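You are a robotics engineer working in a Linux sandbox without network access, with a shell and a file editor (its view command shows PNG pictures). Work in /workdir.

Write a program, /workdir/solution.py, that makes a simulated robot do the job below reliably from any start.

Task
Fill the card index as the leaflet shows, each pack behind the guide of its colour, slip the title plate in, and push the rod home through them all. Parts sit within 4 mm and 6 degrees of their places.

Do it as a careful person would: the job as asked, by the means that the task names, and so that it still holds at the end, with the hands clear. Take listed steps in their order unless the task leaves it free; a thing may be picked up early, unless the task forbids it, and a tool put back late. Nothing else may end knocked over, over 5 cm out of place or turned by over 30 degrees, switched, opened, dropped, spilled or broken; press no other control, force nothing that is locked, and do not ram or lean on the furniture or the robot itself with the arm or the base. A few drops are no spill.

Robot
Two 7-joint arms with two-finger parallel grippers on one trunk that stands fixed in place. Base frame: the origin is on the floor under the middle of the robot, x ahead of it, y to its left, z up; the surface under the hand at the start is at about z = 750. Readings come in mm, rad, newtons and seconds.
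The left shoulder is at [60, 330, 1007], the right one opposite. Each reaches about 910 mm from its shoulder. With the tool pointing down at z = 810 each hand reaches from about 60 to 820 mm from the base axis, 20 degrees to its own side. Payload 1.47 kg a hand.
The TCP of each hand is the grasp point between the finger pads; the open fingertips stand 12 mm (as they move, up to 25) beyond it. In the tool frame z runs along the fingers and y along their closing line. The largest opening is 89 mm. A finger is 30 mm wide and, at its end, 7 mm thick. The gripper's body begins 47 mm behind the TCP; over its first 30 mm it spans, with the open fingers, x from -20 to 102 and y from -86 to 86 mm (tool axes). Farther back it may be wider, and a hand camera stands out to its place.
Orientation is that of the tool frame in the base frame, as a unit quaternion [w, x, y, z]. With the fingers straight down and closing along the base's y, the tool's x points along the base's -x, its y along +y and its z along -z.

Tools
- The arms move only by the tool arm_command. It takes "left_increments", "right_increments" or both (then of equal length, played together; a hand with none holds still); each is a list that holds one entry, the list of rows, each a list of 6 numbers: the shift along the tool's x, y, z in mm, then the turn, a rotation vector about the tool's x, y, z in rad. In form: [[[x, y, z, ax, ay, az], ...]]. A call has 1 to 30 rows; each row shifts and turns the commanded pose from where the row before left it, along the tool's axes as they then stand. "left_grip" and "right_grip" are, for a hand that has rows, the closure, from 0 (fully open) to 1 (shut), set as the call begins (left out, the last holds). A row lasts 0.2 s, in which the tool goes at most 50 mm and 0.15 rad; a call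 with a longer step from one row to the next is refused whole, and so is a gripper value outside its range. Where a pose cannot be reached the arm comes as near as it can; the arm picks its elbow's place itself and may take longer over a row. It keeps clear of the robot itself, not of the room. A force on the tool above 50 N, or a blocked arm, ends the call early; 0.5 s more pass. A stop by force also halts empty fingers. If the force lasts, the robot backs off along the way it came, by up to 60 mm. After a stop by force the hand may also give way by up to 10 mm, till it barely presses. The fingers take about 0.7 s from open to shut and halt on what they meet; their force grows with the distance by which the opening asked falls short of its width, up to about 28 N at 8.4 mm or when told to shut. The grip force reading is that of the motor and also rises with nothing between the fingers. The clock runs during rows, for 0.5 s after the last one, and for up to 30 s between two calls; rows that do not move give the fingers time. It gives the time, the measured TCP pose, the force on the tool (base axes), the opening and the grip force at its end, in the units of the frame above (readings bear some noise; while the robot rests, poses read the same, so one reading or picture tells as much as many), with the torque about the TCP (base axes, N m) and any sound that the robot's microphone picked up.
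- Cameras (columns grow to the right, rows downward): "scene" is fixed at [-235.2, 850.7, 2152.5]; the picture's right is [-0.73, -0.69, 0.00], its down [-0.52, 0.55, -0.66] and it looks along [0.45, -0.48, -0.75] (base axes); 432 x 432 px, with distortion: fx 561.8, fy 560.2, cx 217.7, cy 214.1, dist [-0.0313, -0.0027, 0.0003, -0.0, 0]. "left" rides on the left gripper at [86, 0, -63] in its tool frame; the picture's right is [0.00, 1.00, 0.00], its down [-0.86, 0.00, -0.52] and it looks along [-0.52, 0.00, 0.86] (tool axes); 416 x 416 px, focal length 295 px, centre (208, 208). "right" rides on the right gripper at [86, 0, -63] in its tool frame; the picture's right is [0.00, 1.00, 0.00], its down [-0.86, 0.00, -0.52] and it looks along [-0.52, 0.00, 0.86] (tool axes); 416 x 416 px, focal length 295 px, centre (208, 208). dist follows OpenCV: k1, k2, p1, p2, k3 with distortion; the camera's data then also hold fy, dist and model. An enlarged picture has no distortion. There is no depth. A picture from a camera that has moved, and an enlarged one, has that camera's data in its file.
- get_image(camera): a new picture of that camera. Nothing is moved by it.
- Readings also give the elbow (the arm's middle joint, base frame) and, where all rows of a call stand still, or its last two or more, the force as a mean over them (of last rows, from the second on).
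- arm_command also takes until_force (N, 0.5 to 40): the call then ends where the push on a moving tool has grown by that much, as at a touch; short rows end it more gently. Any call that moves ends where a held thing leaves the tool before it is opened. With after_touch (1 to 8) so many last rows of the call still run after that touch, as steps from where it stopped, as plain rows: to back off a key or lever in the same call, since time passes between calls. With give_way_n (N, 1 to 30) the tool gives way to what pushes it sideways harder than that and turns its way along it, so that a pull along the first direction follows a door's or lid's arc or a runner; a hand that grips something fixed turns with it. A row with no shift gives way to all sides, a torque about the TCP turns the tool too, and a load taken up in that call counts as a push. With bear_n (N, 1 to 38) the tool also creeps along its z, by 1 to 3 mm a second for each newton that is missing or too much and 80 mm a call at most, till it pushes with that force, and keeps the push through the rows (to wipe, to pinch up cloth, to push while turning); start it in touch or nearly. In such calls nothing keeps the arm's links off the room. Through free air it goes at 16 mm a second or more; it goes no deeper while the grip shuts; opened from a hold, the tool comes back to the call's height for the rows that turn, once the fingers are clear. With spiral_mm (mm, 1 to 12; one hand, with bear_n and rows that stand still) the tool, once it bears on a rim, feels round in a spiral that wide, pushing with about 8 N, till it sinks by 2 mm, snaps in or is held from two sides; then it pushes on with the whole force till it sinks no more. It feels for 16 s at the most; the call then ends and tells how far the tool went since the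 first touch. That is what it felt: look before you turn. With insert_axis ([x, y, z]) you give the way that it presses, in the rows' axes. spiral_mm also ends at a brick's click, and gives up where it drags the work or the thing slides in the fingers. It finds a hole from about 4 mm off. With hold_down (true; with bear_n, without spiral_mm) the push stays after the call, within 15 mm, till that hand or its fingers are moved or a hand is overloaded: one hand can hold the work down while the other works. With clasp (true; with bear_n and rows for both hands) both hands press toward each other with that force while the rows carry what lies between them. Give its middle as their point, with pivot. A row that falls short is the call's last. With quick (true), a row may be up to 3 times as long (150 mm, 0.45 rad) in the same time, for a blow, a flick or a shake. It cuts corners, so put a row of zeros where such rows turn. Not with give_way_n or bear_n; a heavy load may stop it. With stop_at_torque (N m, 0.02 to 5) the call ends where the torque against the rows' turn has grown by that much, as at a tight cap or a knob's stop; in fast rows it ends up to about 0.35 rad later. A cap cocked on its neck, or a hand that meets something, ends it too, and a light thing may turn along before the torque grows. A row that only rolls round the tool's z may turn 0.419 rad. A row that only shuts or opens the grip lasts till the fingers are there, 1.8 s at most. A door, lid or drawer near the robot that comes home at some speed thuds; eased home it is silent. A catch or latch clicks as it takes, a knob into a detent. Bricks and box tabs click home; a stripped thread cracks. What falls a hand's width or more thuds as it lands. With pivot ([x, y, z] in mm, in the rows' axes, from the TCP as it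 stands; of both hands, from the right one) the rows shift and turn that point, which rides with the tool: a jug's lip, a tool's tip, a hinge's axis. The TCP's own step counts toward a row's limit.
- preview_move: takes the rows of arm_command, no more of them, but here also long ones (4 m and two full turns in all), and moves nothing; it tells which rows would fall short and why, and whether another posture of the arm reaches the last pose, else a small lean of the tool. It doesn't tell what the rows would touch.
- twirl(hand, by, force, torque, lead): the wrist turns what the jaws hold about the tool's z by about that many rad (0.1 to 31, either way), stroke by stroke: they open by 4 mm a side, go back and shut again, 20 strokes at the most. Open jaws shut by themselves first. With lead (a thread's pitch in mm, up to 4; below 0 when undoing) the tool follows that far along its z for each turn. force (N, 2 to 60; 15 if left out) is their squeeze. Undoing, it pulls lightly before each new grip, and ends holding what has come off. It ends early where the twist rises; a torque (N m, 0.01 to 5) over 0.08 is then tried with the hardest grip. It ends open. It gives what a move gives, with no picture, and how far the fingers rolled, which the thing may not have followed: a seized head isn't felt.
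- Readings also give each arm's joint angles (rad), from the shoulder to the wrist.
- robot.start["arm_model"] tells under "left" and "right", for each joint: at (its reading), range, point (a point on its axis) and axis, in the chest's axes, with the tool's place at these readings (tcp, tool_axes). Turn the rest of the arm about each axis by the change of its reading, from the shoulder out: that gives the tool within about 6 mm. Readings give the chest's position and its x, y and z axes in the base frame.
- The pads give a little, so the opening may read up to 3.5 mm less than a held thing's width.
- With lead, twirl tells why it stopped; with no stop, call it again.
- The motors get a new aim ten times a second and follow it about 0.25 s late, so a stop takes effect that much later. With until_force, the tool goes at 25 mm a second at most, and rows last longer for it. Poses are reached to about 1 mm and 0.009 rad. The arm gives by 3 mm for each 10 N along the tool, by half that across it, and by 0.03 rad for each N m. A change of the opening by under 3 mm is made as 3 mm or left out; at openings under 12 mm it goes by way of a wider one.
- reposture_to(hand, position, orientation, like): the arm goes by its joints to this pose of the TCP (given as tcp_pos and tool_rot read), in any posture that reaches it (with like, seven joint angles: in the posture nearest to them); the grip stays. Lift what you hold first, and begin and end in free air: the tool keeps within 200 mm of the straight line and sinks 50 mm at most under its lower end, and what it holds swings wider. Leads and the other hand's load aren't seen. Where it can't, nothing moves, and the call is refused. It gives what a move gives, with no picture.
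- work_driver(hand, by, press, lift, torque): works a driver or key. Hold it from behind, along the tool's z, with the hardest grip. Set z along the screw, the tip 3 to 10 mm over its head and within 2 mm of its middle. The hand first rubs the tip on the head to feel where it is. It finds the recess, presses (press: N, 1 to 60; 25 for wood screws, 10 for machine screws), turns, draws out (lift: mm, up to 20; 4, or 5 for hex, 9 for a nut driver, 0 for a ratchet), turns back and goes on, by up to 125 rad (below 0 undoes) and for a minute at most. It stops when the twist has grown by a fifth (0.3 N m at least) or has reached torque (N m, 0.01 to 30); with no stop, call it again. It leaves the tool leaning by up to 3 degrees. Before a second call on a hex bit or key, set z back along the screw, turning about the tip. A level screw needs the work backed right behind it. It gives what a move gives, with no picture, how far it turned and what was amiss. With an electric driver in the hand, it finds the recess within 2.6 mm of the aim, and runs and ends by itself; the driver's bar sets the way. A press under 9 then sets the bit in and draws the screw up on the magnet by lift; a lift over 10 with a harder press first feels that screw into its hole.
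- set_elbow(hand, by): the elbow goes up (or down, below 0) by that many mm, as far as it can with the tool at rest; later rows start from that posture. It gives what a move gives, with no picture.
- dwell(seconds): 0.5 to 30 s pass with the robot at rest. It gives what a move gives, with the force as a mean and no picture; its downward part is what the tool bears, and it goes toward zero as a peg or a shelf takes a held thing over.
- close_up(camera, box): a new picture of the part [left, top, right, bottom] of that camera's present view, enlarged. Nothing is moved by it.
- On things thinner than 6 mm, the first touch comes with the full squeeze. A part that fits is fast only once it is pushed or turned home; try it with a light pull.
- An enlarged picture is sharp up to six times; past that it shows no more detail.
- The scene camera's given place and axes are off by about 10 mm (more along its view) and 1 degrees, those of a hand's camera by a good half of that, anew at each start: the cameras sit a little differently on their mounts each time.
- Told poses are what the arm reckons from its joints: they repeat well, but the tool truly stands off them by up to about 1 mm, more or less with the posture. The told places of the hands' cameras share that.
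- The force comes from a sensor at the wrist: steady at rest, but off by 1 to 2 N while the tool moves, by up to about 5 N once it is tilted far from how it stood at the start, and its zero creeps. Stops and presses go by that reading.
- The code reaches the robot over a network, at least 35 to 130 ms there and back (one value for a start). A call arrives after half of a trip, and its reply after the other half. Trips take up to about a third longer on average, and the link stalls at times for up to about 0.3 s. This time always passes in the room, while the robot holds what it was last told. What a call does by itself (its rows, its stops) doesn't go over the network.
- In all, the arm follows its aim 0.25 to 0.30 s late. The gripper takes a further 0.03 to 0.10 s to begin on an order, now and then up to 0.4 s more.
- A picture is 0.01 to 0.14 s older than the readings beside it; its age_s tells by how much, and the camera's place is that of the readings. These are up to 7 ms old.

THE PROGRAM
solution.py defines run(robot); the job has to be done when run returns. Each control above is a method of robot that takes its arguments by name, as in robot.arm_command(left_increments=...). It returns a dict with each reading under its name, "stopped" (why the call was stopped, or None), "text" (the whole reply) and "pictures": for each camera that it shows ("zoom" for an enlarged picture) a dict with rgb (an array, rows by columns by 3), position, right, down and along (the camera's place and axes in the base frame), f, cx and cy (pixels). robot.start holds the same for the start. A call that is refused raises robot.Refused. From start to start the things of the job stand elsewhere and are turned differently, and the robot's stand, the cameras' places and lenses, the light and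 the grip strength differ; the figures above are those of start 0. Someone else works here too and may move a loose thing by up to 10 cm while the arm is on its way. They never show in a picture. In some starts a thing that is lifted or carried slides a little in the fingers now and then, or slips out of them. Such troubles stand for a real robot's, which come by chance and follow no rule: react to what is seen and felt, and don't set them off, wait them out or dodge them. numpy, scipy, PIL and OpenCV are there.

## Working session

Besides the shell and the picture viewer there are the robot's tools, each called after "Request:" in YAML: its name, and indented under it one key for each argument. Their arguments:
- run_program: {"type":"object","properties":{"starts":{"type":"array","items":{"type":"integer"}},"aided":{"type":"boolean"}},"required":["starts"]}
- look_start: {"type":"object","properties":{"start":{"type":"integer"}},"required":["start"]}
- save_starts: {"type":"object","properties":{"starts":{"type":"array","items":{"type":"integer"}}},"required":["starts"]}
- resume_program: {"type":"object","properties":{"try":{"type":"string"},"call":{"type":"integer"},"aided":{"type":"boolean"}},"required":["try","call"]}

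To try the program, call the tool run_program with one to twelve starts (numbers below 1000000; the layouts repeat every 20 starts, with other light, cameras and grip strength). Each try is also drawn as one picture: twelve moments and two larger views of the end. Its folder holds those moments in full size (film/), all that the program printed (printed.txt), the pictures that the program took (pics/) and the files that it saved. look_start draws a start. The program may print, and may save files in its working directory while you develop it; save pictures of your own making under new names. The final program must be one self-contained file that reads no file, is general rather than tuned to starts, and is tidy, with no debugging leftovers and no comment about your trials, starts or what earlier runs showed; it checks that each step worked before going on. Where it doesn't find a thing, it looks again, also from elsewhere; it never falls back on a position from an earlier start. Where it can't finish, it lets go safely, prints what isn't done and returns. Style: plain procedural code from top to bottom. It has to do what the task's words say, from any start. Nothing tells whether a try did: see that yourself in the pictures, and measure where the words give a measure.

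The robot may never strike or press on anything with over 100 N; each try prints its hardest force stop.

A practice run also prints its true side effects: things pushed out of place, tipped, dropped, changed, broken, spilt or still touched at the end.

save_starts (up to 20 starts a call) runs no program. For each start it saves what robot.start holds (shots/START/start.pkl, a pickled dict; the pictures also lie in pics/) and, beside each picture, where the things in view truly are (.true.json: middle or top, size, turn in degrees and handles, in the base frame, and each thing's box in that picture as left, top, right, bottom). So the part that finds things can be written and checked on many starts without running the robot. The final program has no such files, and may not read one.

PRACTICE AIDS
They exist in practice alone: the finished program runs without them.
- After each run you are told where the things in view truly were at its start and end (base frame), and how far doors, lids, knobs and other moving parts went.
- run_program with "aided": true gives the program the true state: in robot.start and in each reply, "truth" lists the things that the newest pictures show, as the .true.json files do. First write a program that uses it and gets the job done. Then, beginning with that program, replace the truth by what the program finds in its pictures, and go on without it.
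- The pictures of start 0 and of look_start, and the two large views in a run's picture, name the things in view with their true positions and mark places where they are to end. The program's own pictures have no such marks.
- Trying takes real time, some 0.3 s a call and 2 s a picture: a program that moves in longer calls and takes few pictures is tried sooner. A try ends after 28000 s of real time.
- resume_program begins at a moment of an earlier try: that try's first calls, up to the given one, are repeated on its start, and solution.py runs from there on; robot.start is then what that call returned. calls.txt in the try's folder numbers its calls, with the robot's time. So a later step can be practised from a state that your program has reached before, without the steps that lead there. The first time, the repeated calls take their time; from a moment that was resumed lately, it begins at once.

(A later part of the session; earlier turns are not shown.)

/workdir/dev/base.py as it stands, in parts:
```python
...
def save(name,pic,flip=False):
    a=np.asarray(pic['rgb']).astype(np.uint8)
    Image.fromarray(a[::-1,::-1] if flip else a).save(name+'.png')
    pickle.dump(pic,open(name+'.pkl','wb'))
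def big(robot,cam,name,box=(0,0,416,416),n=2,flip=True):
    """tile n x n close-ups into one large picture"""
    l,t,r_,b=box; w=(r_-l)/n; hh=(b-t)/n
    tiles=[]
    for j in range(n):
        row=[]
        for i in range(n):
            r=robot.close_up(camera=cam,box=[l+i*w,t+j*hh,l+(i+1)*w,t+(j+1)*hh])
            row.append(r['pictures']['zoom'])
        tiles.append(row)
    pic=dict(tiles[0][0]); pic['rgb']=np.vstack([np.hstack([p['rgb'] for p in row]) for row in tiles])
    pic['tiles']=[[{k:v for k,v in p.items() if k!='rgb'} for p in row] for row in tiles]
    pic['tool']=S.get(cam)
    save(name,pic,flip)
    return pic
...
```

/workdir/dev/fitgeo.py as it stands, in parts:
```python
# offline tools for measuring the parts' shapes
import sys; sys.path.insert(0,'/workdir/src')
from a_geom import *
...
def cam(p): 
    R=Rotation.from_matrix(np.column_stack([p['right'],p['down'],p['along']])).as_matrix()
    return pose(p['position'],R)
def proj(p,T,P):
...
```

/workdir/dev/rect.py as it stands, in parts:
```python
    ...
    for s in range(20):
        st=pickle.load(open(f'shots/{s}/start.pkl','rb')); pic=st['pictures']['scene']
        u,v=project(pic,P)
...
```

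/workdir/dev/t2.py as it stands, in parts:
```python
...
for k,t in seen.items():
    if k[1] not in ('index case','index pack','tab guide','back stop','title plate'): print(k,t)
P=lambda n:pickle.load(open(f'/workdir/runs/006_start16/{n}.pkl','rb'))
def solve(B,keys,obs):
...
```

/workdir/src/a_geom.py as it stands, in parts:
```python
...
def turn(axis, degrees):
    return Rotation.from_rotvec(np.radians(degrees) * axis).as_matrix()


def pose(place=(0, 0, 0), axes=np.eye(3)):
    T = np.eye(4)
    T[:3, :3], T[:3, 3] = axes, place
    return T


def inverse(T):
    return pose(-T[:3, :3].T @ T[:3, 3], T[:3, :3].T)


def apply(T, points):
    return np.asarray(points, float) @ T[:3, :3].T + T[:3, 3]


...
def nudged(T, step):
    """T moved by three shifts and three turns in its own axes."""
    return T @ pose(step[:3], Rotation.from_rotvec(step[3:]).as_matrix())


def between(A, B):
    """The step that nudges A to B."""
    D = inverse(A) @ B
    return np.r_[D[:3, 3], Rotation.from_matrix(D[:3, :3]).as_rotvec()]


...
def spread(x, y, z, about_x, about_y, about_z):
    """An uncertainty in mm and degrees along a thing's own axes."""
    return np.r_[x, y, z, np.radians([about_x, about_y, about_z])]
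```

View /workdir/v/b.png

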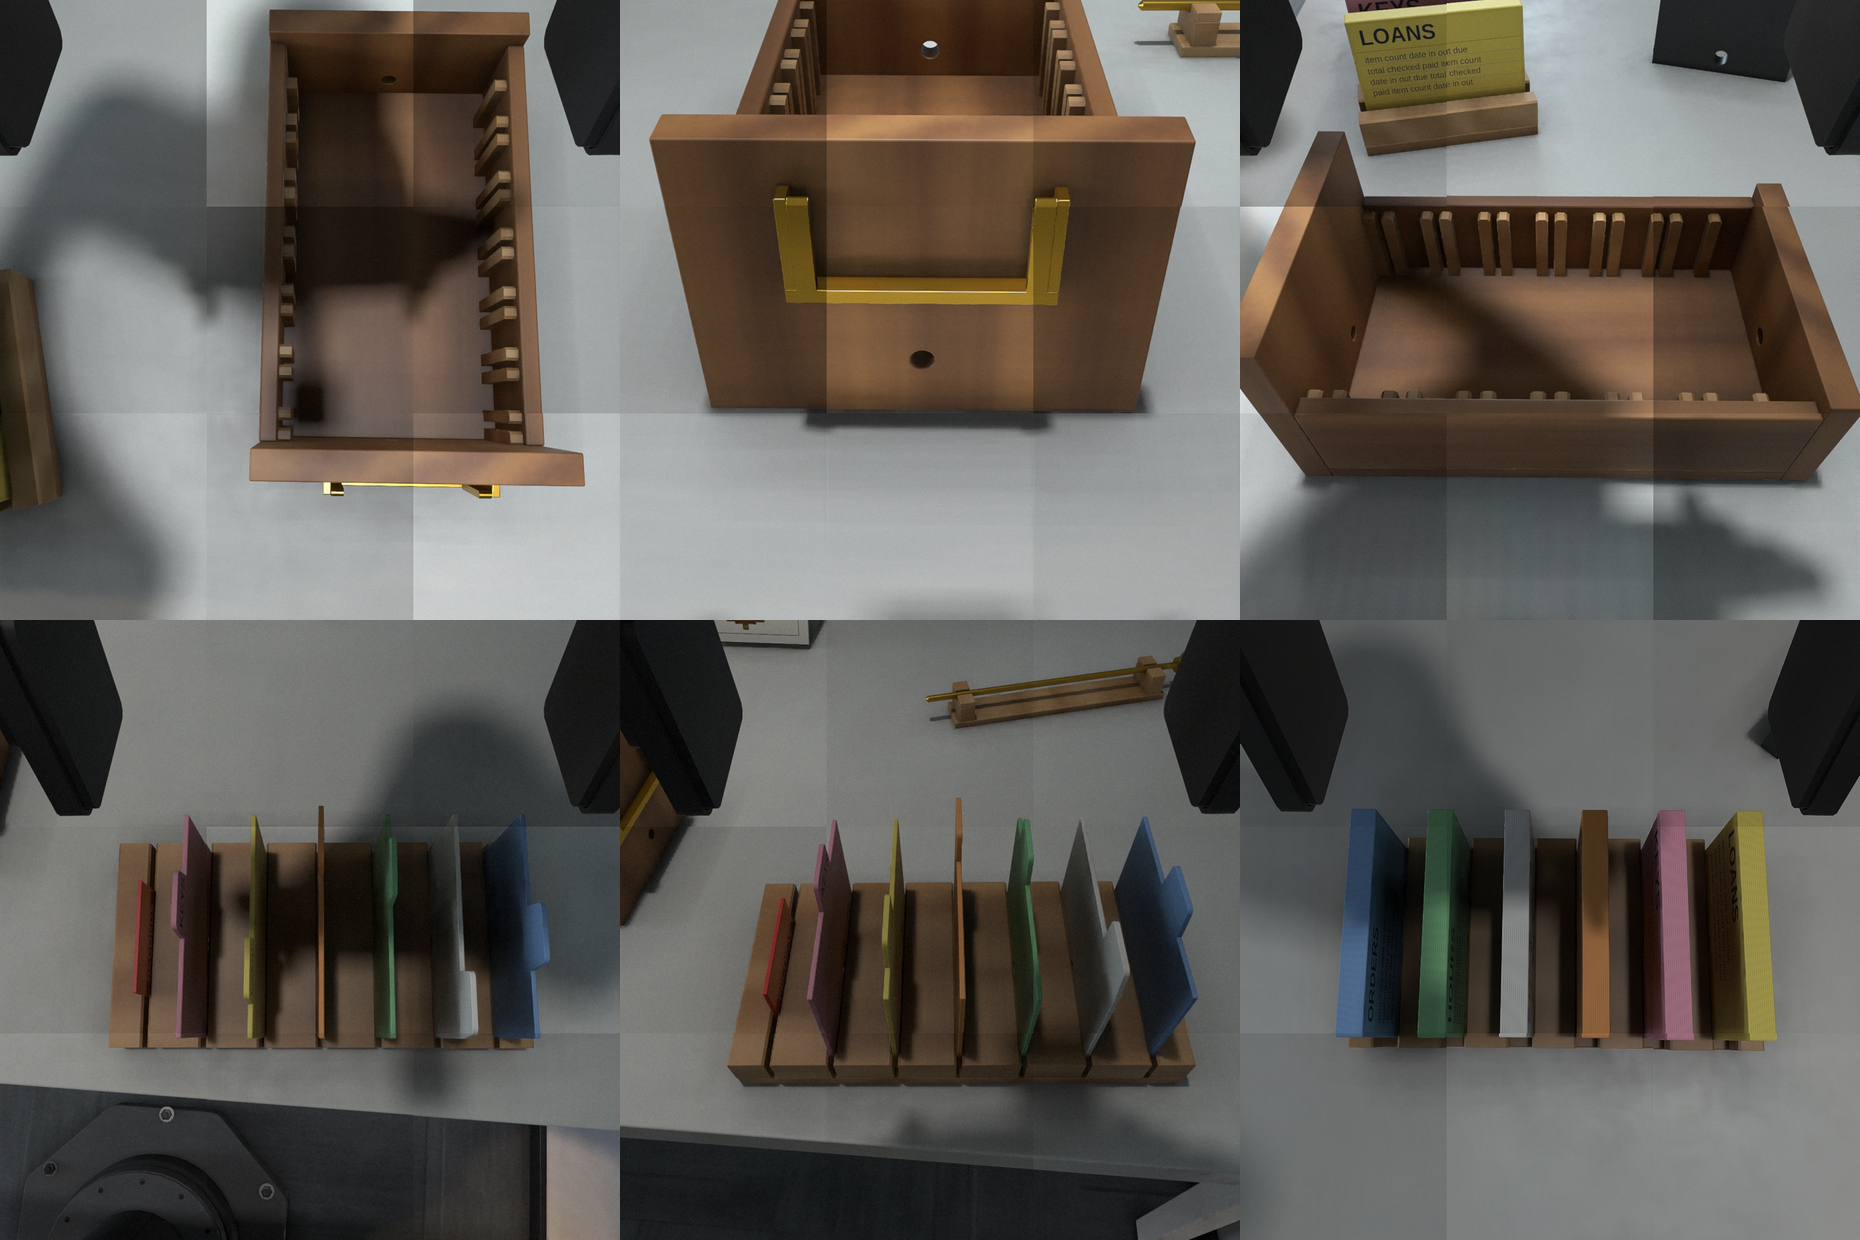

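View /workdir/v/a.png

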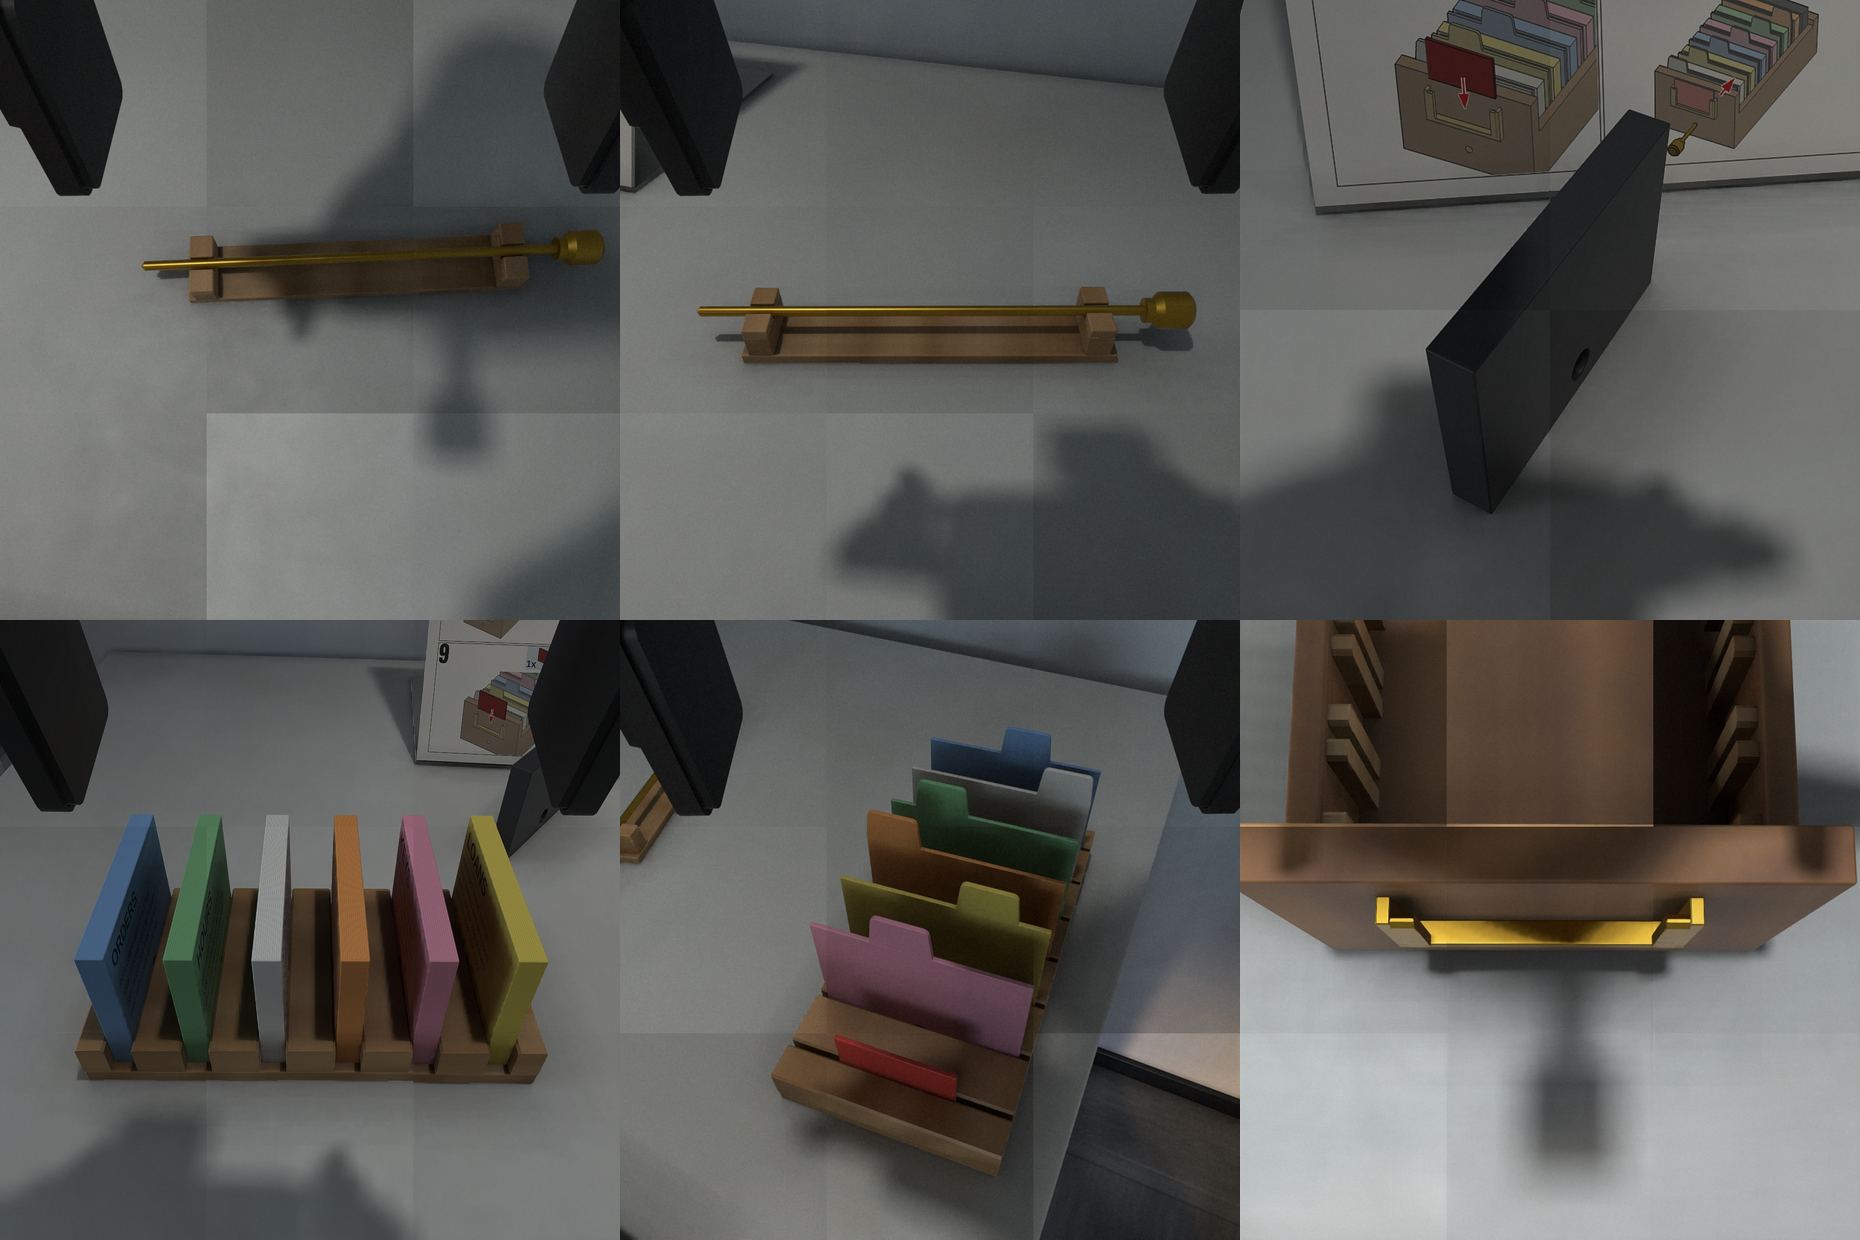

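```bash
cd /workdir && cat > dev/plan.py <<'E'
import sys; sys.path.insert(0,'/workdir/src')
from a_geom import *
import pickle, json
from PIL import Image
tiles=[]
for s in range(20):
    st=pickle.load(open(f'shots/{s}/start.pkl','rb')); p=st['pictures']['scene']
    xs=np.arange(1100,100,-2.6); ys=np.arange(700,-700,-2.6)
    P=np.stack(np.broadcast_arrays(xs[:,None],ys[None,:],750.),-1)
    R=np.column_stack([p['right'],p['down'],p['along']]); Q=(P-p['position'])@R
    u=Q[...,:2]/Q[...,2:]; r2=(u**2).sum(-1,keepdims=True); d=p.get('dist',[0]*5)
    u=u*(1+d[0]*r2+d[1]*r2**2)*p['f']+[p['cx'],p['cy']]
    im=cv2.remap(np.asarray(p['rgb']),u[...,0].astype('f4'),u[...,1].astype('f4'),cv2.INTER_LINEAR)
    im=np.clip(im*(170/np.percentile(im,90)),0,255).astype('u1')
    def px(q): return np.stack([(700-q[...,1])/2.6,(1100-q[...,0])/2.6],-1)
    for t in json.load(open(f'shots/{s}/pics/000_scene.true.json'))['things']:
        T=pose(t['centre'],turn(Z,t['yaw'])); a,b=t['size'][0]/2,t['size'][1]/2
        q=px(apply(T,[[-a,-b,0],[a,-b,0],[a,b,0],[-a,b,0]]))
        cv2.polylines(im,[q.round().astype('i4')],True,(255,0,255),1)
        if t['name']=='index case': cv2.line(im,tuple(q[0].astype(int)),tuple(q[1].astype(int)),(255,255,0),2)
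    for x in (300,500,700): cv2.drawMarker(im,tuple(px(np.array([x,0.])).astype(int)),(0,255,0),0,8)
    cv2.putText(im,str(s),(5,20),0,0.7,(255,255,0),2)
    tiles.append(im[:,40:-40])
Image.fromarray(np.vstack([np.hstack(tiles[i*4:i*4+4]) for i in range(5)])).save('v/a.png')
E
python3 dev/plan.py
```

```text
(no output)
```

View /workdir/v/a.png

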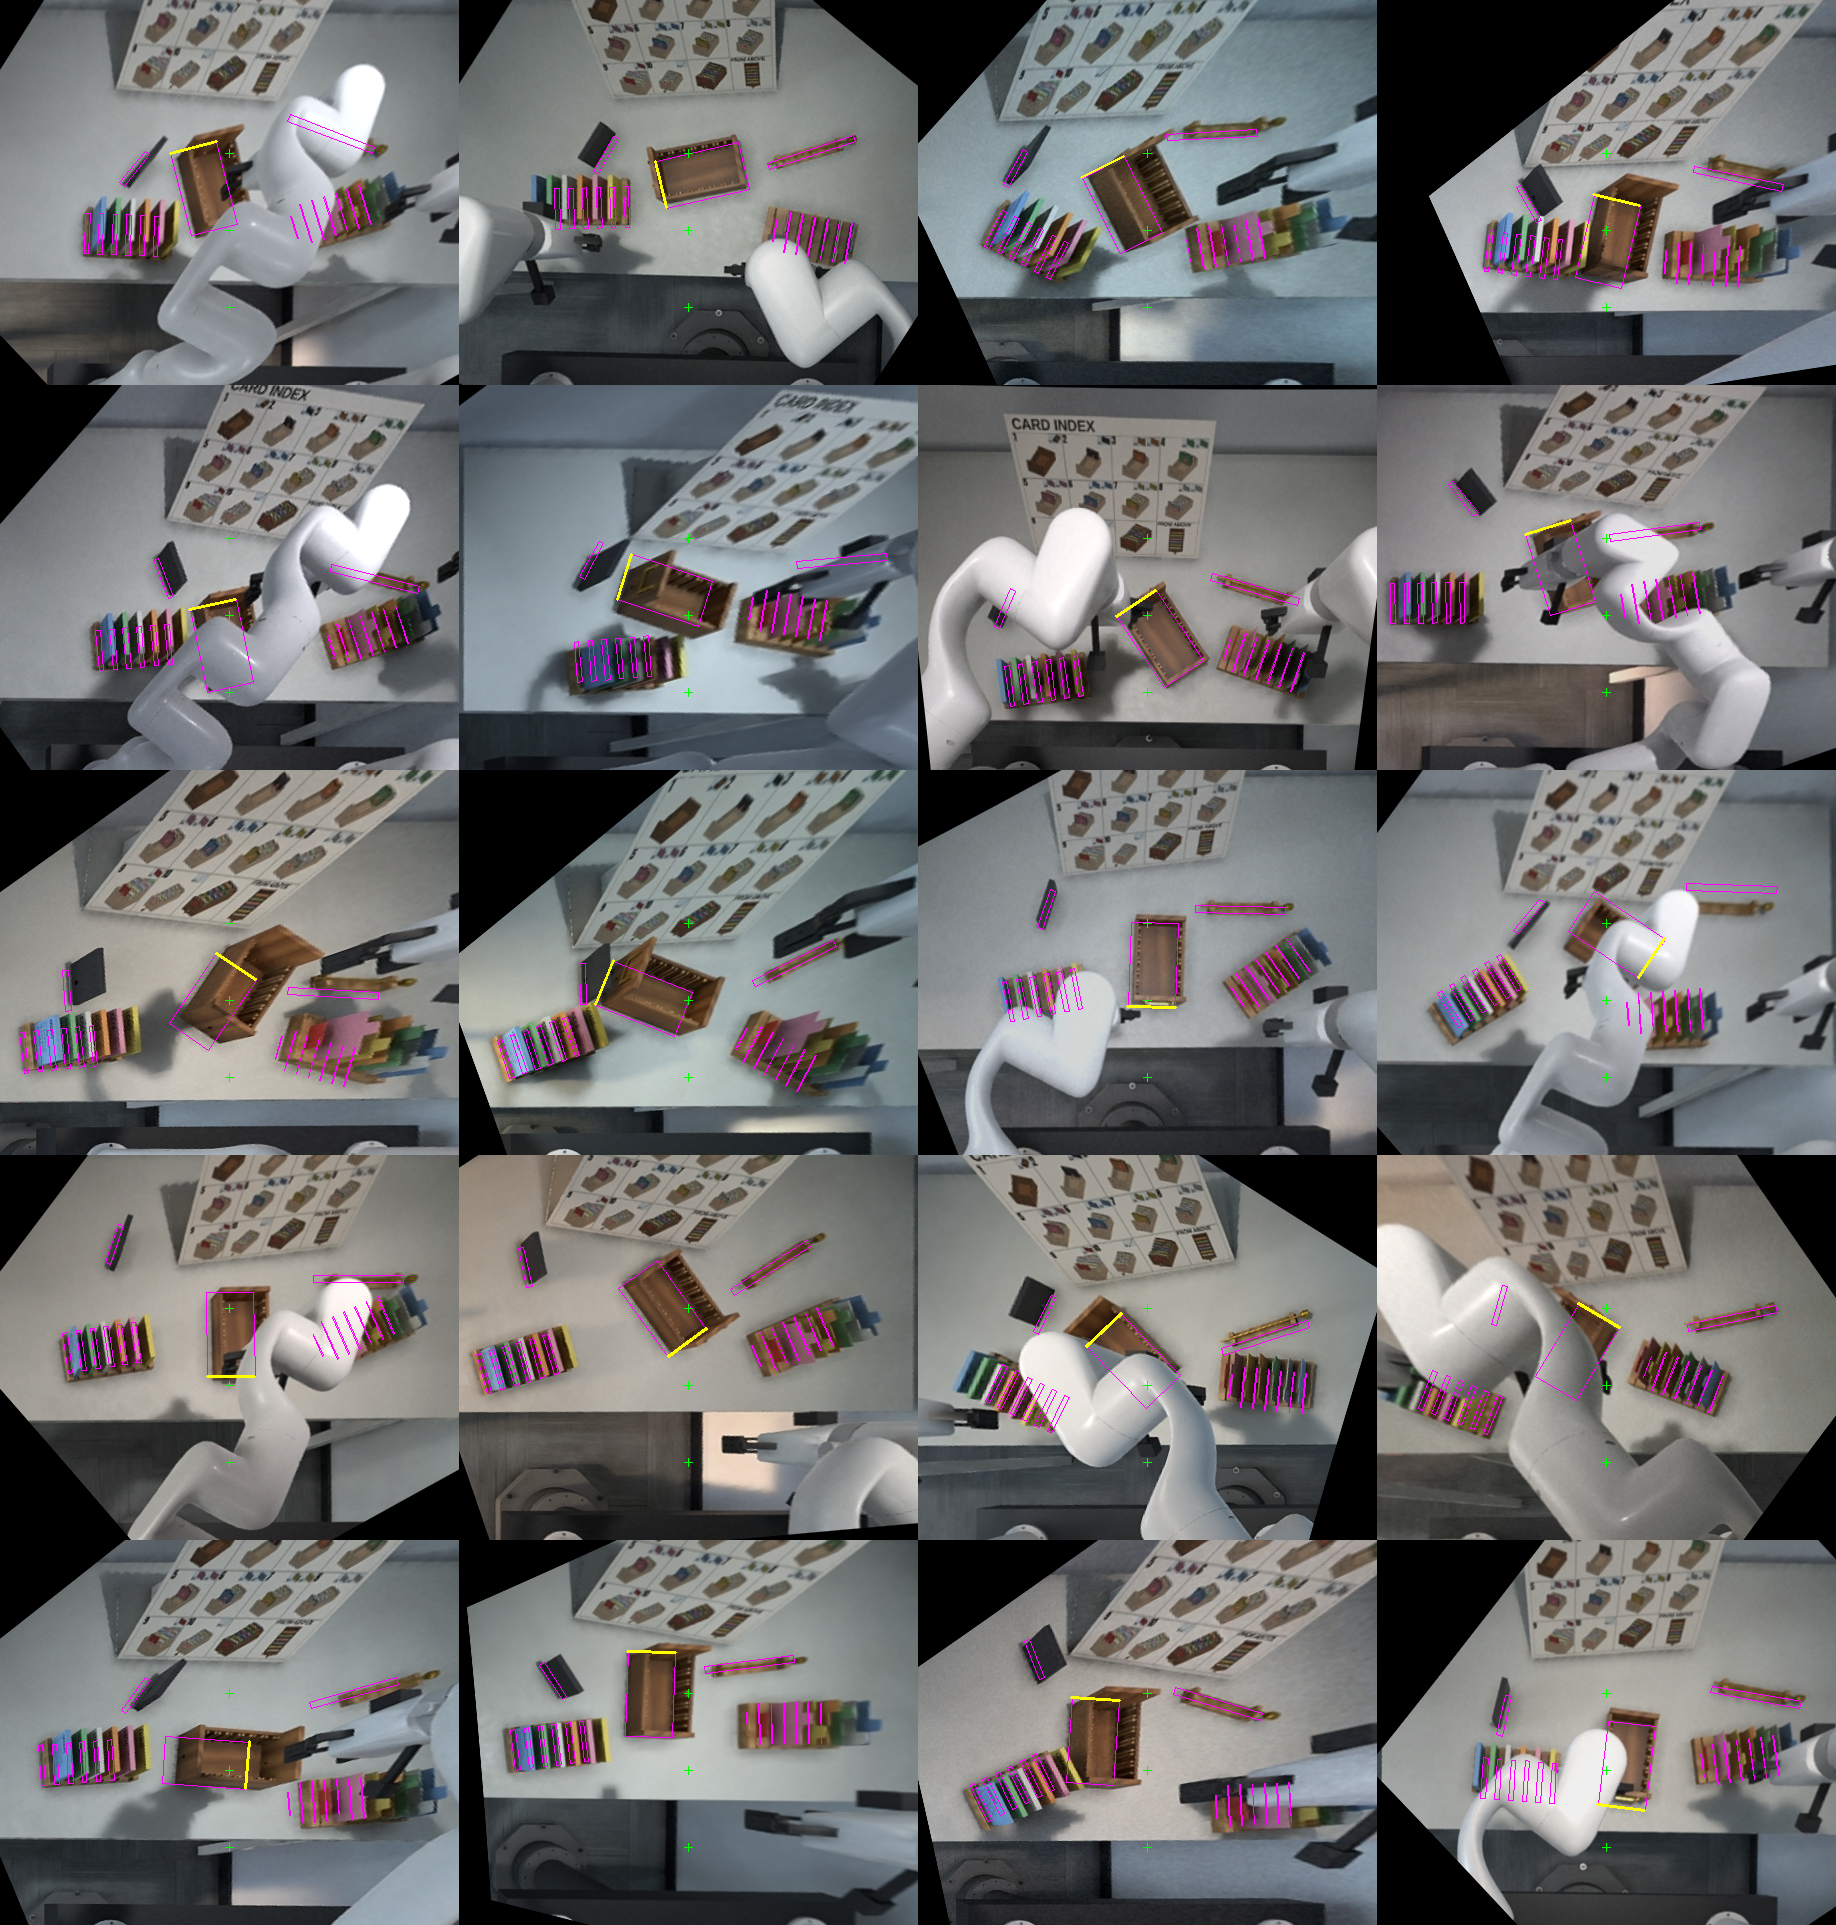

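```bash
cd /workdir && sed -i '1,4d' src/a_geom.py && cat - src/a_geom.py > /tmp/a.py <<'E'
"""Fills the card index: back stop, six packs with their guides, title plate, rod.

Lengths are in mm and angles in degrees unless said otherwise. A pose is a 4 x 4 matrix in
the base frame. Every thing has its own frame: x across it, y from its front to its back, z up.
"""
from types import SimpleNamespace

import cv2
import numpy as np
from scipy.ndimage import gaussian_filter1d
from scipy.optimize import least_squares, linear_sum_assignment
from scipy.spatial.transform import Rotation
E
mv /tmp/a.py src/a_geom.py
cat > src/b_shapes.py <<'E'


# ---------------------------------------------------------------- shapes

def block(x0, x1, y0, y1, z0, z1):
    return np.sort([[x0, y0, z0], [x1, y1, z1]], axis=0).astype(float)


def both_sides(x0, x1, y0, y1, z0, z1):
    return [block(x0, x1, y0, y1, z0, z1), block(-x0, -x1, y0, y1, z0, z1)]


def inside(blocks, points):
    points = points[:, None]
    return ((points > blocks[:, 0]) & (points < blocks[:, 1])).all(2).any(1)


def stroke(start, end, radius=0.0, step=3.0):
    """Rows of point, direction and radius along an edge; a radius makes it a round bar's outline."""
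    start, end = np.array(start, float), np.array(end, float)
    length = np.linalg.norm(end - start)
    count = max(1, round(length / step))
    points = start + np.outer((np.arange(count) + 0.5) / count, end - start)
    return np.c_[points, np.tile(np.r_[(end - start) / length, radius], (count, 1))]


def creases(blocks, axes=(0, 1, 2), step=3.0):
    """The edges of a solid that is made of blocks."""
    blocks, edges = np.array(blocks), []
    for corners in blocks:
        for a in axes:
            e, f, g = np.roll(np.eye(3), -a, axis=0)
            for i, j in np.ndindex(2, 2):
                foot = corners[i] * f + corners[j] * g
                edge = stroke(foot + corners[0] * e, foot + corners[1] * e, step=step)
                filled = sum(inside(blocks, edge[:, :3] + u * f + v * g) * 1
                             for u in (-0.1, 0.1) for v in (-0.1, 0.1))
                edges.append(edge[filled % 2 == 1])
    return np.vstack(edges)


def bar(y0, y1, radius, step=3.0):
    return np.vstack([stroke((0, y0, 0), (0, y1, 0), r, step) for r in (radius, -radius)])


def shape_of(blocks, *edges):
    return SimpleNamespace(blocks=np.array(blocks), edges=np.vstack(edges or [creases(blocks)]))


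def slab(width, thickness, height):
    return block(-width / 2, width / 2, -thickness / 2, thickness / 2, 0, height)


def case_shape():
    walls = [block(-61.5, 61.5, 0, 12, 0, 88), block(-61.5, 61.5, 202, 214, 0, 60),
             block(-53.5, 53.5, 12, 202, 0, 8), *both_sides(53.5, 61.5, 12, 202, 0, 52)]
    ribs = [rib for y in np.r_[12 + 28 * np.arange(7), 21.2 + 28 * np.arange(6)]
            for rib in both_sides(47.5, 53.5, y, y + 6, 8, 46.5)]
    holder = [block(-34, 34, -5.8, 0, 45, 49), *both_sides(31, 34, -5.8, 0, 49, 76),
              *both_sides(26, 31, -5.8, -3.4, 49, 74)]
    rib_edges = creases(ribs, axes=[2], step=6)
    return shape_of(walls + ribs + holder, creases(walls), creases(holder),
                    rib_edges[abs(rib_edges[:, 0]) < 50])


def guide_shape(tab):
    body = slab(105, 2.4, 77.5)
    return shape_of([body, block(tab - 14, tab + 14, -1.2, 1.2, 77.5, 94)])


def stand_shape(half_length, slots, slot_width):
    ends = np.r_[-half_length, np.add.outer(slots, [-slot_width / 2, slot_width / 2]).ravel(), half_length]
    return shape_of([block(-58, 58, -half_length, half_length, 0, 8)]
                    + [block(-58, 58, y0, y1, 8, 26) for y0, y1 in ends.reshape(-1, 2)])


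def rod_shape():
    return shape_of([block(-1.5, 1.5, -93, 117.5, -1.5, 1.5), block(-6, 6, -117.5, -100, -6, 6)],
                    bar(-92, 113, 2.3), bar(-116, -102, 9, step=1.5), bar(-98, -93.5, 5.75, step=1.5))


RACK_SLOTS = 36.0 * np.arange(6) - 90
SORTER_SLOTS = 32.0 * np.arange(7) - 96
CASE = case_shape()
RACK = stand_shape(110, RACK_SLOTS, 13.5)
SORTER = stand_shape(116, SORTER_SLOTS, 3.4)
PACK = shape_of([slab(105, 12, 74)])
STOP = shape_of([slab(105, 14, 70)])
PLATE = shape_of([slab(60, 2, 40)])
ROD = rod_shape()
E
cat > src/c_fit.py <<'E'


# ---------------------------------------------------------------- fitting shapes to pictures

def view_of(picture, eye):
    """A picture taken from the camera pose `eye`, as brightness and two colour differences."""
    rgb = np.asarray(picture['rgb'], np.float32)
    r, g, b = np.moveaxis(np.log(cv2.GaussianBlur(rgb, (0, 0), 0.5) + 20), 2, 0)
    tones = np.dstack([(r + g + b) / 3, 0.7 * (r - b), 0.8 * (g - (r + b) / 2)])
    return SimpleNamespace(rgb=rgb, tones=tones, eye=eye, f=picture['f'], hands=[],
                           centre=np.array([picture['cx'], picture['cy']]) - 0.5)


def project(view, points):
    """Pixels of these points, and which of them lie in the picture."""
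    local = apply(inverse(view.eye), points)
    pixels = view.f * local[..., :2] / np.maximum(local[..., 2:], 1) + view.centre
    rows, columns = view.rgb.shape[:2]
    return pixels, (local[..., 2] > 20) & ((pixels > 3) & (pixels < (columns - 4, rows - 4))).all(-1)


def pick_up(image, pixels):
    return cv2.remap(image, pixels.astype(np.float32), None, cv2.INTER_LINEAR,
                     borderMode=cv2.BORDER_REPLICATE)


def unhidden(view, points, solids):
    """Which points the camera sees past the solids, each a pair of shape and pose."""
    seen = project(view, points)[1]
    for shape, T in list(solids) + view.hands:
        starts = apply(inverse(T), points[seen])[:, None]
        rays = apply(inverse(T), view.eye[:3, 3]) - starts + 1e-9
        a, b = (shape.blocks[:, 0] + 0.1 - starts) / rays, (shape.blocks[:, 1] - 0.1 - starts) / rays
        enter, leave = np.minimum(a, b).max(2), np.maximum(a, b).min(2)
        seen[seen] = ~((enter < leave) & (leave > 0) & (enter < 1)).any(1)
    return seen


def trace(view, shape, T, others):
    """The visible edge points: pixels, normals, and how a nudge of the shape moves them across."""
    points, along, radius = shape.edges[:, :3], shape.edges[:, 3:6], shape.edges[:, 6:]
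    rays = points - apply(inverse(T), view.eye[:3, 3])
    across = np.cross(along, rays / np.linalg.norm(rays, axis=1, keepdims=True))
    slant = np.linalg.norm(across, axis=1, keepdims=True) + 1e-9
    points = points + radius * across / slant
    keep = unhidden(view, apply(T, points), [(shape, T), *others]) & (slant[:, 0] > 0.2)
    points, across = points[keep], (across / slant)[keep]
    to_eye = inverse(view.eye) @ T
    planes = across @ to_eye[:3, :3].T
    flat = np.linalg.norm(planes[:, :2], axis=1, keepdims=True)
    scale = view.f / apply(to_eye, points)[:, 2:] / flat
    return (project(view, apply(T, points))[0], planes[:, :2] / flat,
            scale * np.c_[across, np.cross(points, across)])


def edge_peaks(view, pixels, normals, offsets):
    """Strength (0 to 1) and exact offset of the picture's edges along each normal."""
    line = pixels[:, None] + offsets[:, None] * normals[:, None]
    sideways = normals[:, None, ::-1] * (1, -1)
    profile = sum(pick_up(view.tones, line + k * sideways) for k in (-1.4, 0, 1.4)) / 3
    slope = np.linalg.norm(gaussian_filter1d(profile, 1.1, axis=1, order=1), axis=2) * 2
    before, after = np.roll(slope, 1, 1), np.roll(slope, -1, 1)
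    peak = (slope > before) & (slope >= after)
    peak[:, [0, -1]] = False
    exact = offsets + 0.25 * (before - after) / np.minimum(before + after - 2 * slope, -1e-9) * peak
    return peak * slope ** 2 / (slope ** 2 + 0.025 ** 2), exact


def measure_edges(views, shape, T, others, reach):
    offsets = np.arange(-reach, reach + 0.1, 0.5)
    found = []
    for view in views:
        pixels, normals, gains = trace(view, shape, T, others)
        if len(pixels):
            found.append((gains, *edge_peaks(view, pixels, normals, offsets)))
    return [np.vstack(column) for column in zip(*found)]


def search(views, shape, T, others, slack):
    """The nudge, within the slack, that lays the most model edges on picture edges."""
    reach = 60
    found = measure_edges(views, shape, T, others, reach)
    if not found:
        return np.zeros(6)
    random = np.random.default_rng(0)
    chosen = random.permutation(len(found[0]))[:400]
    gains, peaks = found[0][chosen], found[1][chosen]
    first = np.arange(len(gains)) * peaks.shape[1] + 2 * reach
    stiffness = gains.T @ gains / len(gains)
    steps = np.vstack([np.zeros(6), random.normal(size=(2500, 6)) * slack * 1.2])
    widest = np.clip(np.sqrt(np.diag(stiffness) @ slack ** 2) / 3, 1.0, 4.0)
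    for width in np.geomspace(widest, 0.7, 7):
        near = np.minimum(gaussian_filter1d(peaks, 2 * width, axis=1) * 5 * width, 1)
        near -= 0.6 * gaussian_filter1d(near, 6 * width, axis=1)
        cells = first + np.clip(np.rint(2 * steps @ gains.T), -2 * reach, 2 * reach).astype(int)
        score = near.ravel()[cells].mean(1) - 0.004 * ((steps / slack) ** 2).sum(1)
        best = steps[np.argsort(-score)[:50]]
        scatter = np.linalg.inv(stiffness / (0.6 * width) ** 2 + np.diag(4 / slack ** 2))
        tries = random.multivariate_normal(np.zeros(6), scatter, (20, 50)) * random.random((20, 50, 1)) * 1.5
        steps = np.vstack([best, (best + tries).reshape(-1, 6)])
    return steps[0]


def fit(views, shape, guess, slack, others=()):
    """The shape's pose in these views, near the guess, and the share of its edges that is seen there."""
    T = nudged(guess, search(views, shape, guess, others, slack))
    share = 0.0
    for width in (1.5, 1.0, 0.7, 0.6):
        found = measure_edges(views, shape, T, others, 5)
        if not found or len(found[0]) < 12:
            return guess, 0.0
        gains, peaks, offsets = found
        step, moved = np.zeros(6), between(guess, T)
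        for _ in range(4):
            match = peaks * np.exp(-0.5 * ((offsets - (gains @ step)[:, None]) / width) ** 2)
            best = np.arange(len(gains)), match.argmax(1)
            weighted = gains.T * match[best]
            step = np.linalg.solve(weighted @ gains + np.diag(2 / slack ** 2),
                                   weighted @ offsets[best] - 2 * moved / slack ** 2)
        T, share = nudged(T, step), match[best].mean()
    return T, share
E
cat > dev/lib.py <<'E'
import glob, pickle, json, time, sys
from PIL import Image
for _f in sorted(glob.glob('/workdir/src/*.py')):
    exec(compile(open(_f).read(),_f,'exec'))
exec(open('/workdir/dev/draw.py').read())
def told_eye(p):
    return pose(p['position'],Rotation.from_matrix(np.column_stack([p['right'],p['down'],p['along']])).as_matrix())
def truth_pose(t):
    T=pose([*t['centre'][:2],t['foot_top_z'][0]],turn(Z,t['yaw']))
    if t['name']=='index case': T=T@pose([0,-104,0])
    if t['name']=='brass rod': T[2,3]=t['centre'][2]
    return T
def sheet(ims,cols,out='/workdir/v/a.png'):
    ims=list(ims)
    while len(ims)%cols: ims.append(ims[0]*0)
    Image.fromarray(np.vstack([np.hstack(ims[i:i+cols]) for i in range(0,len(ims),cols)])).save(out)
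np.set_printoptions(precision=2,suppress=True,linewidth=170)
E
cat > dev/draw.py <<'E'
def draw(view,items,others=(),s=1.5,text=''):
    im=view.rgb/max(np.percentile(view.rgb,98),1); im=(255*np.clip(im,0,1)**0.8).astype('u1')
    im=cv2.resize(im,None,fx=s,fy=s,interpolation=cv2.INTER_CUBIC)
    for k,(shape,T) in enumerate(items):
        px,n,_=trace(view,shape,T,[o for o in list(others)+list(items) if o[1] is not T])
        for p in (px+0.5)*s-0.5:
            cv2.circle(im,(int(p[0]*16),int(p[1]*16)),8,[(0,255,255),(255,0,255),(0,255,0),(255,255,0)][k%4],-1,cv2.LINE_AA,4)
    cv2.putText(im,text,(4,16),0,0.5,(255,255,0),1)
    return im
def pv(T): return np.r_[T[:3,3],Rotation.from_matrix(T[:3,:3]).as_euler('xyz',degrees=True)].round(2)
def dv(A,B):
    d=between(A,B); d[3:]=np.degrees(d[3:]); return d.round(2)
E
cat > dev/t3.py <<'E'
exec(open('/workdir/dev/lib.py').read())
ims=[]
for run in ('011_start6','011_start3'):
    D=pickle.load(open(f'/workdir/runs/{run}/data.pkl','rb')); out=[]
    for d in D:
        c=truth_pose([t for t in d['truth'] if t['name']=='index case'][0])
        r=[]
        for k in ('full','zoom'):
            v=view_of(d[k],told_eye(d[k])); t0=time.time()
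            T,q=fit([v],CASE,c,spread(6,6,6,1,1,1.5)); r.append((T,q,time.time()-t0))
            d[k+'_T']=T
        print(d['h'],dv(c,r[0][0]),round(r[0][1],2),round(r[1][1],2),dv(r[0][0],r[1][0]),round(r[0][2],2))
        ims.append(draw(v,[(CASE,T)],s=1.5))
    pickle.dump(D,open(f'/tmp/{run}.pkl','wb'))
sheet(ims[::7],3)
E
python3 dev/t3.py
```

```text
left [ 0.16  3.07  2.61 -0.01  0.38 -0.48] 0.7 0.7 [-0.21 -0.33  0.74 -0.07  0.02  0.02] 0.18
left [ 1.5   1.84  0.9   0.62  0.11 -0.33] 0.73 0.69 [-0.2  -0.1   0.54 -0.1   0.02 -0.02] 0.12
left [ 1.49 -0.49  1.74  0.32 -0.29 -0.31] 0.65 0.64 [-0.26  0.09  0.09  0.12  0.05 -0.03] 0.11
left [-1.36 -1.61  2.26  0.11 -0.27 -0.51] 0.66 0.63 [ 0.03  0.15  0.24  0.04 -0.06  0.03] 0.12
left [ 0.64  3.18  0.93  0.09  0.23 -0.55] 0.74 0.68 [-0.07  0.07  0.01  0.11  0.   -0.01] 0.12
left [-1.26  3.03  3.77 -0.36  0.33 -0.35] 0.69 0.66 [-0.14 -0.03  0.16  0.02  0.08 -0.03] 0.12
left [-3.42  2.53  3.1  -0.32  0.35 -0.37] 0.76 0.74 [ 0.04 -0.02  0.13  0.03 -0.08 -0.05] 0.13
left [-3.77  2.93  2.21 -0.28  0.26 -0.64] 0.71 0.69 [-0.21  0.03 -0.04  0.06  0.13 -0.05] 0.11
left [-3.49 -0.04  2.9  -0.37 -0.08 -0.43] 0.72 0.67 [ 0.26 -0.06  0.25  0.02 -0.06  0.03] 0.12
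left [-2.58  3.15  2.66 -0.32  0.34 -0.5 ] 0.74 0.68 [-0.03  0.03  0.06  0.08  0.03 -0.01] 0.12
right [  4.33   7.27 -13.68   0.02  -0.6   -0.86] 0.82 0.82 [-0.17 -0.22  0.24 -0.04  0.1   0.01] 0.12
right [  8.08  -0.3  -14.44  -0.1   -0.66  -0.72] 0.8 0.76 [-0.02  0.05 -0.02  0.03 -0.34 -0.01] 0.11
right [  4.98  -7.67 -13.75  -0.05  -0.52  -0.47] 0.78 0.72 [-0.2  -0.07  0.05 -0.04  0.04 -0.09] 0.11
right [ -6.52 -10.7  -13.17  -0.28   0.38  -0.86] 0.74 0.7 [-0.08 -0.    0.01 -0.01  0.05 -0.02] 0.21
right [  8.55 -10.1   -8.09  -0.23  -0.39  -0.76] 0.82 0.77 [-0.11 -0.09  0.01 -0.01 -0.01 -0.04] 0.11
right [  1.39   1.73 -17.16   0.04  -0.66  -0.61] 0.8 0.77 [-0.21 -0.6   2.05 -0.67  0.1  -0.02] 0.24
right [ -3.41  10.56 -14.2    0.3   -0.09  -0.84] 0.78 0.74 [-0.08  0.01 -0.06  0.01  0.13  0.02] 0.22
right [-11.06   7.38 -14.93   0.32   0.36  -0.76] 0.85 0.81 [ 0.06 -0.01  0.11 -0.01 -0.03 -0.01] 0.11
right [ -5.36   4.17 -17.72   0.46   0.41  -0.73] 0.8 0.75 [ 0.03 -0.03  0.08 -0.02 -0.04  0.01] 0.12
right [-14.44  -2.8  -14.45   0.13   0.78  -0.88] 0.81 0.75 [ 0.   -0.01 -0.03  0.05 -0.01 -0.03] 0.11
right [ -5.2    6.04 -16.51   0.35   0.16  -0.74] 0.79 0.73 [ 0.21 -0.24  0.71 -0.21 -0.17  0.05] 0.11
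left [ 9.4  -7.23  0.27 -0.85 -0.56  0.26] 0.8 0.76 [-0.08  0.07 -0.14  0.02  0.1   0.03] 0.2
left [  2.84 -12.32   0.81  -1.24  -0.02   0.25] 0.83 0.81 [-0.06 -0.12  0.23 -0.04  0.01  0.  ] 0.11
left [ -4.95 -10.87  -0.62  -0.71   0.47   0.36] 0.83 0.77 [ 0.02 -0.02  0.06  0.01 -0.05  0.02] 0.11
left [-10.23  -0.75  -1.23   0.33   0.77   0.43] 0.79 0.76 [-0.26 -0.25  0.13 -0.15  0.14 -0.07] 0.1
left [10.13 -7.23  3.23 -0.66 -0.34  0.48] 0.79 0.77 [ 0.08 -0.56  2.06 -0.62 -0.09  0.01] 0.11
left [10.76  0.9  -0.92 -0.13 -0.62  0.29] 0.8 0.78 [-0.03 -0.    0.06  0.01  0.03 -0.03] 0.11
left [ 5.74  7.86 -2.21  0.61 -0.16  0.24] 0.81 0.74 [-0.08  0.   -0.08  0.09  0.   -0.05] 0.12
left [ 6.04  8.06  0.73  0.56 -0.03  0.41] 0.79 0.72 [-0.01  0.1  -0.3   0.14  0.   -0.02] 0.1
left [-4.78  8.37 -1.88  0.95  0.55  0.31] 0.75 0.69 [-0.08  0.07  0.04 -0.    0.01 -0.03] 0.1
left [ 8.37  5.46 -0.24  0.53 -0.21  0.29] 0.78 0.72 [-0.58  0.02 -0.72  0.23  0.36 -0.11] 0.11
right [ 4.41  5.31 -6.23 -0.32 -0.71  0.43] 0.67 0.67 [-0.03 -0.08  0.38  0.04  0.03 -0.01] 0.11
right [ 6.59  2.39 -5.51 -0.71 -0.57  0.32] 0.67 0.69 [-0.09 -0.1   0.31 -0.    0.08 -0.  ] 0.11
right [ 7.6  -0.66 -6.77 -0.47 -0.79  0.4 ] 0.73 0.71 [-0.27 -0.09  0.5  -0.06  0.23  0.02] 0.16
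right [ 3.17 -3.62 -5.35 -0.55 -0.14  0.51] 0.62 0.65 [-0.34  0.15  0.19  0.08  0.13 -0.03] 0.14
right [11.4   0.25 -4.43 -0.56 -0.42  0.35] 0.75 0.72 [-0.5  -0.03  0.32 -0.06  0.09 -0.02] 0.12
right [ 4.98  0.61 -7.07 -0.26 -0.26  0.53] 0.73 0.7 [ 0.21  0.09  0.01  0.12 -0.2   0.03] 0.2
right [ 0.62  5.73 -7.84  0.25 -0.45  0.37] 0.73 0.73 [ 0.02 -0.1   0.2   0.03  0.1   0.01] 0.11
right [-2.13  3.04 -7.18  0.26  0.09  0.37] 0.7 0.67 [ 0.08  0.03  0.21  0.03 -0.03 -0.03] 0.11
right [ 2.87  4.   -7.68  0.19  0.03  0.54] 0.74 0.69 [ 0.02 -0.08  0.09  0.02  0.04  0.02] 0.11
right [-1.22 -1.67 -6.35 -0.04  0.23  0.44] 0.65 0.62 [-0.05  0.15  0.3   0.01  0.07 -0.02] 0.11
right [ 1.33  3.71 -8.29  0.38  0.13  0.47] 0.69 0.69 [ 0.46 -0.07  0.59 -0.14 -0.37  0.06] 0.16
```

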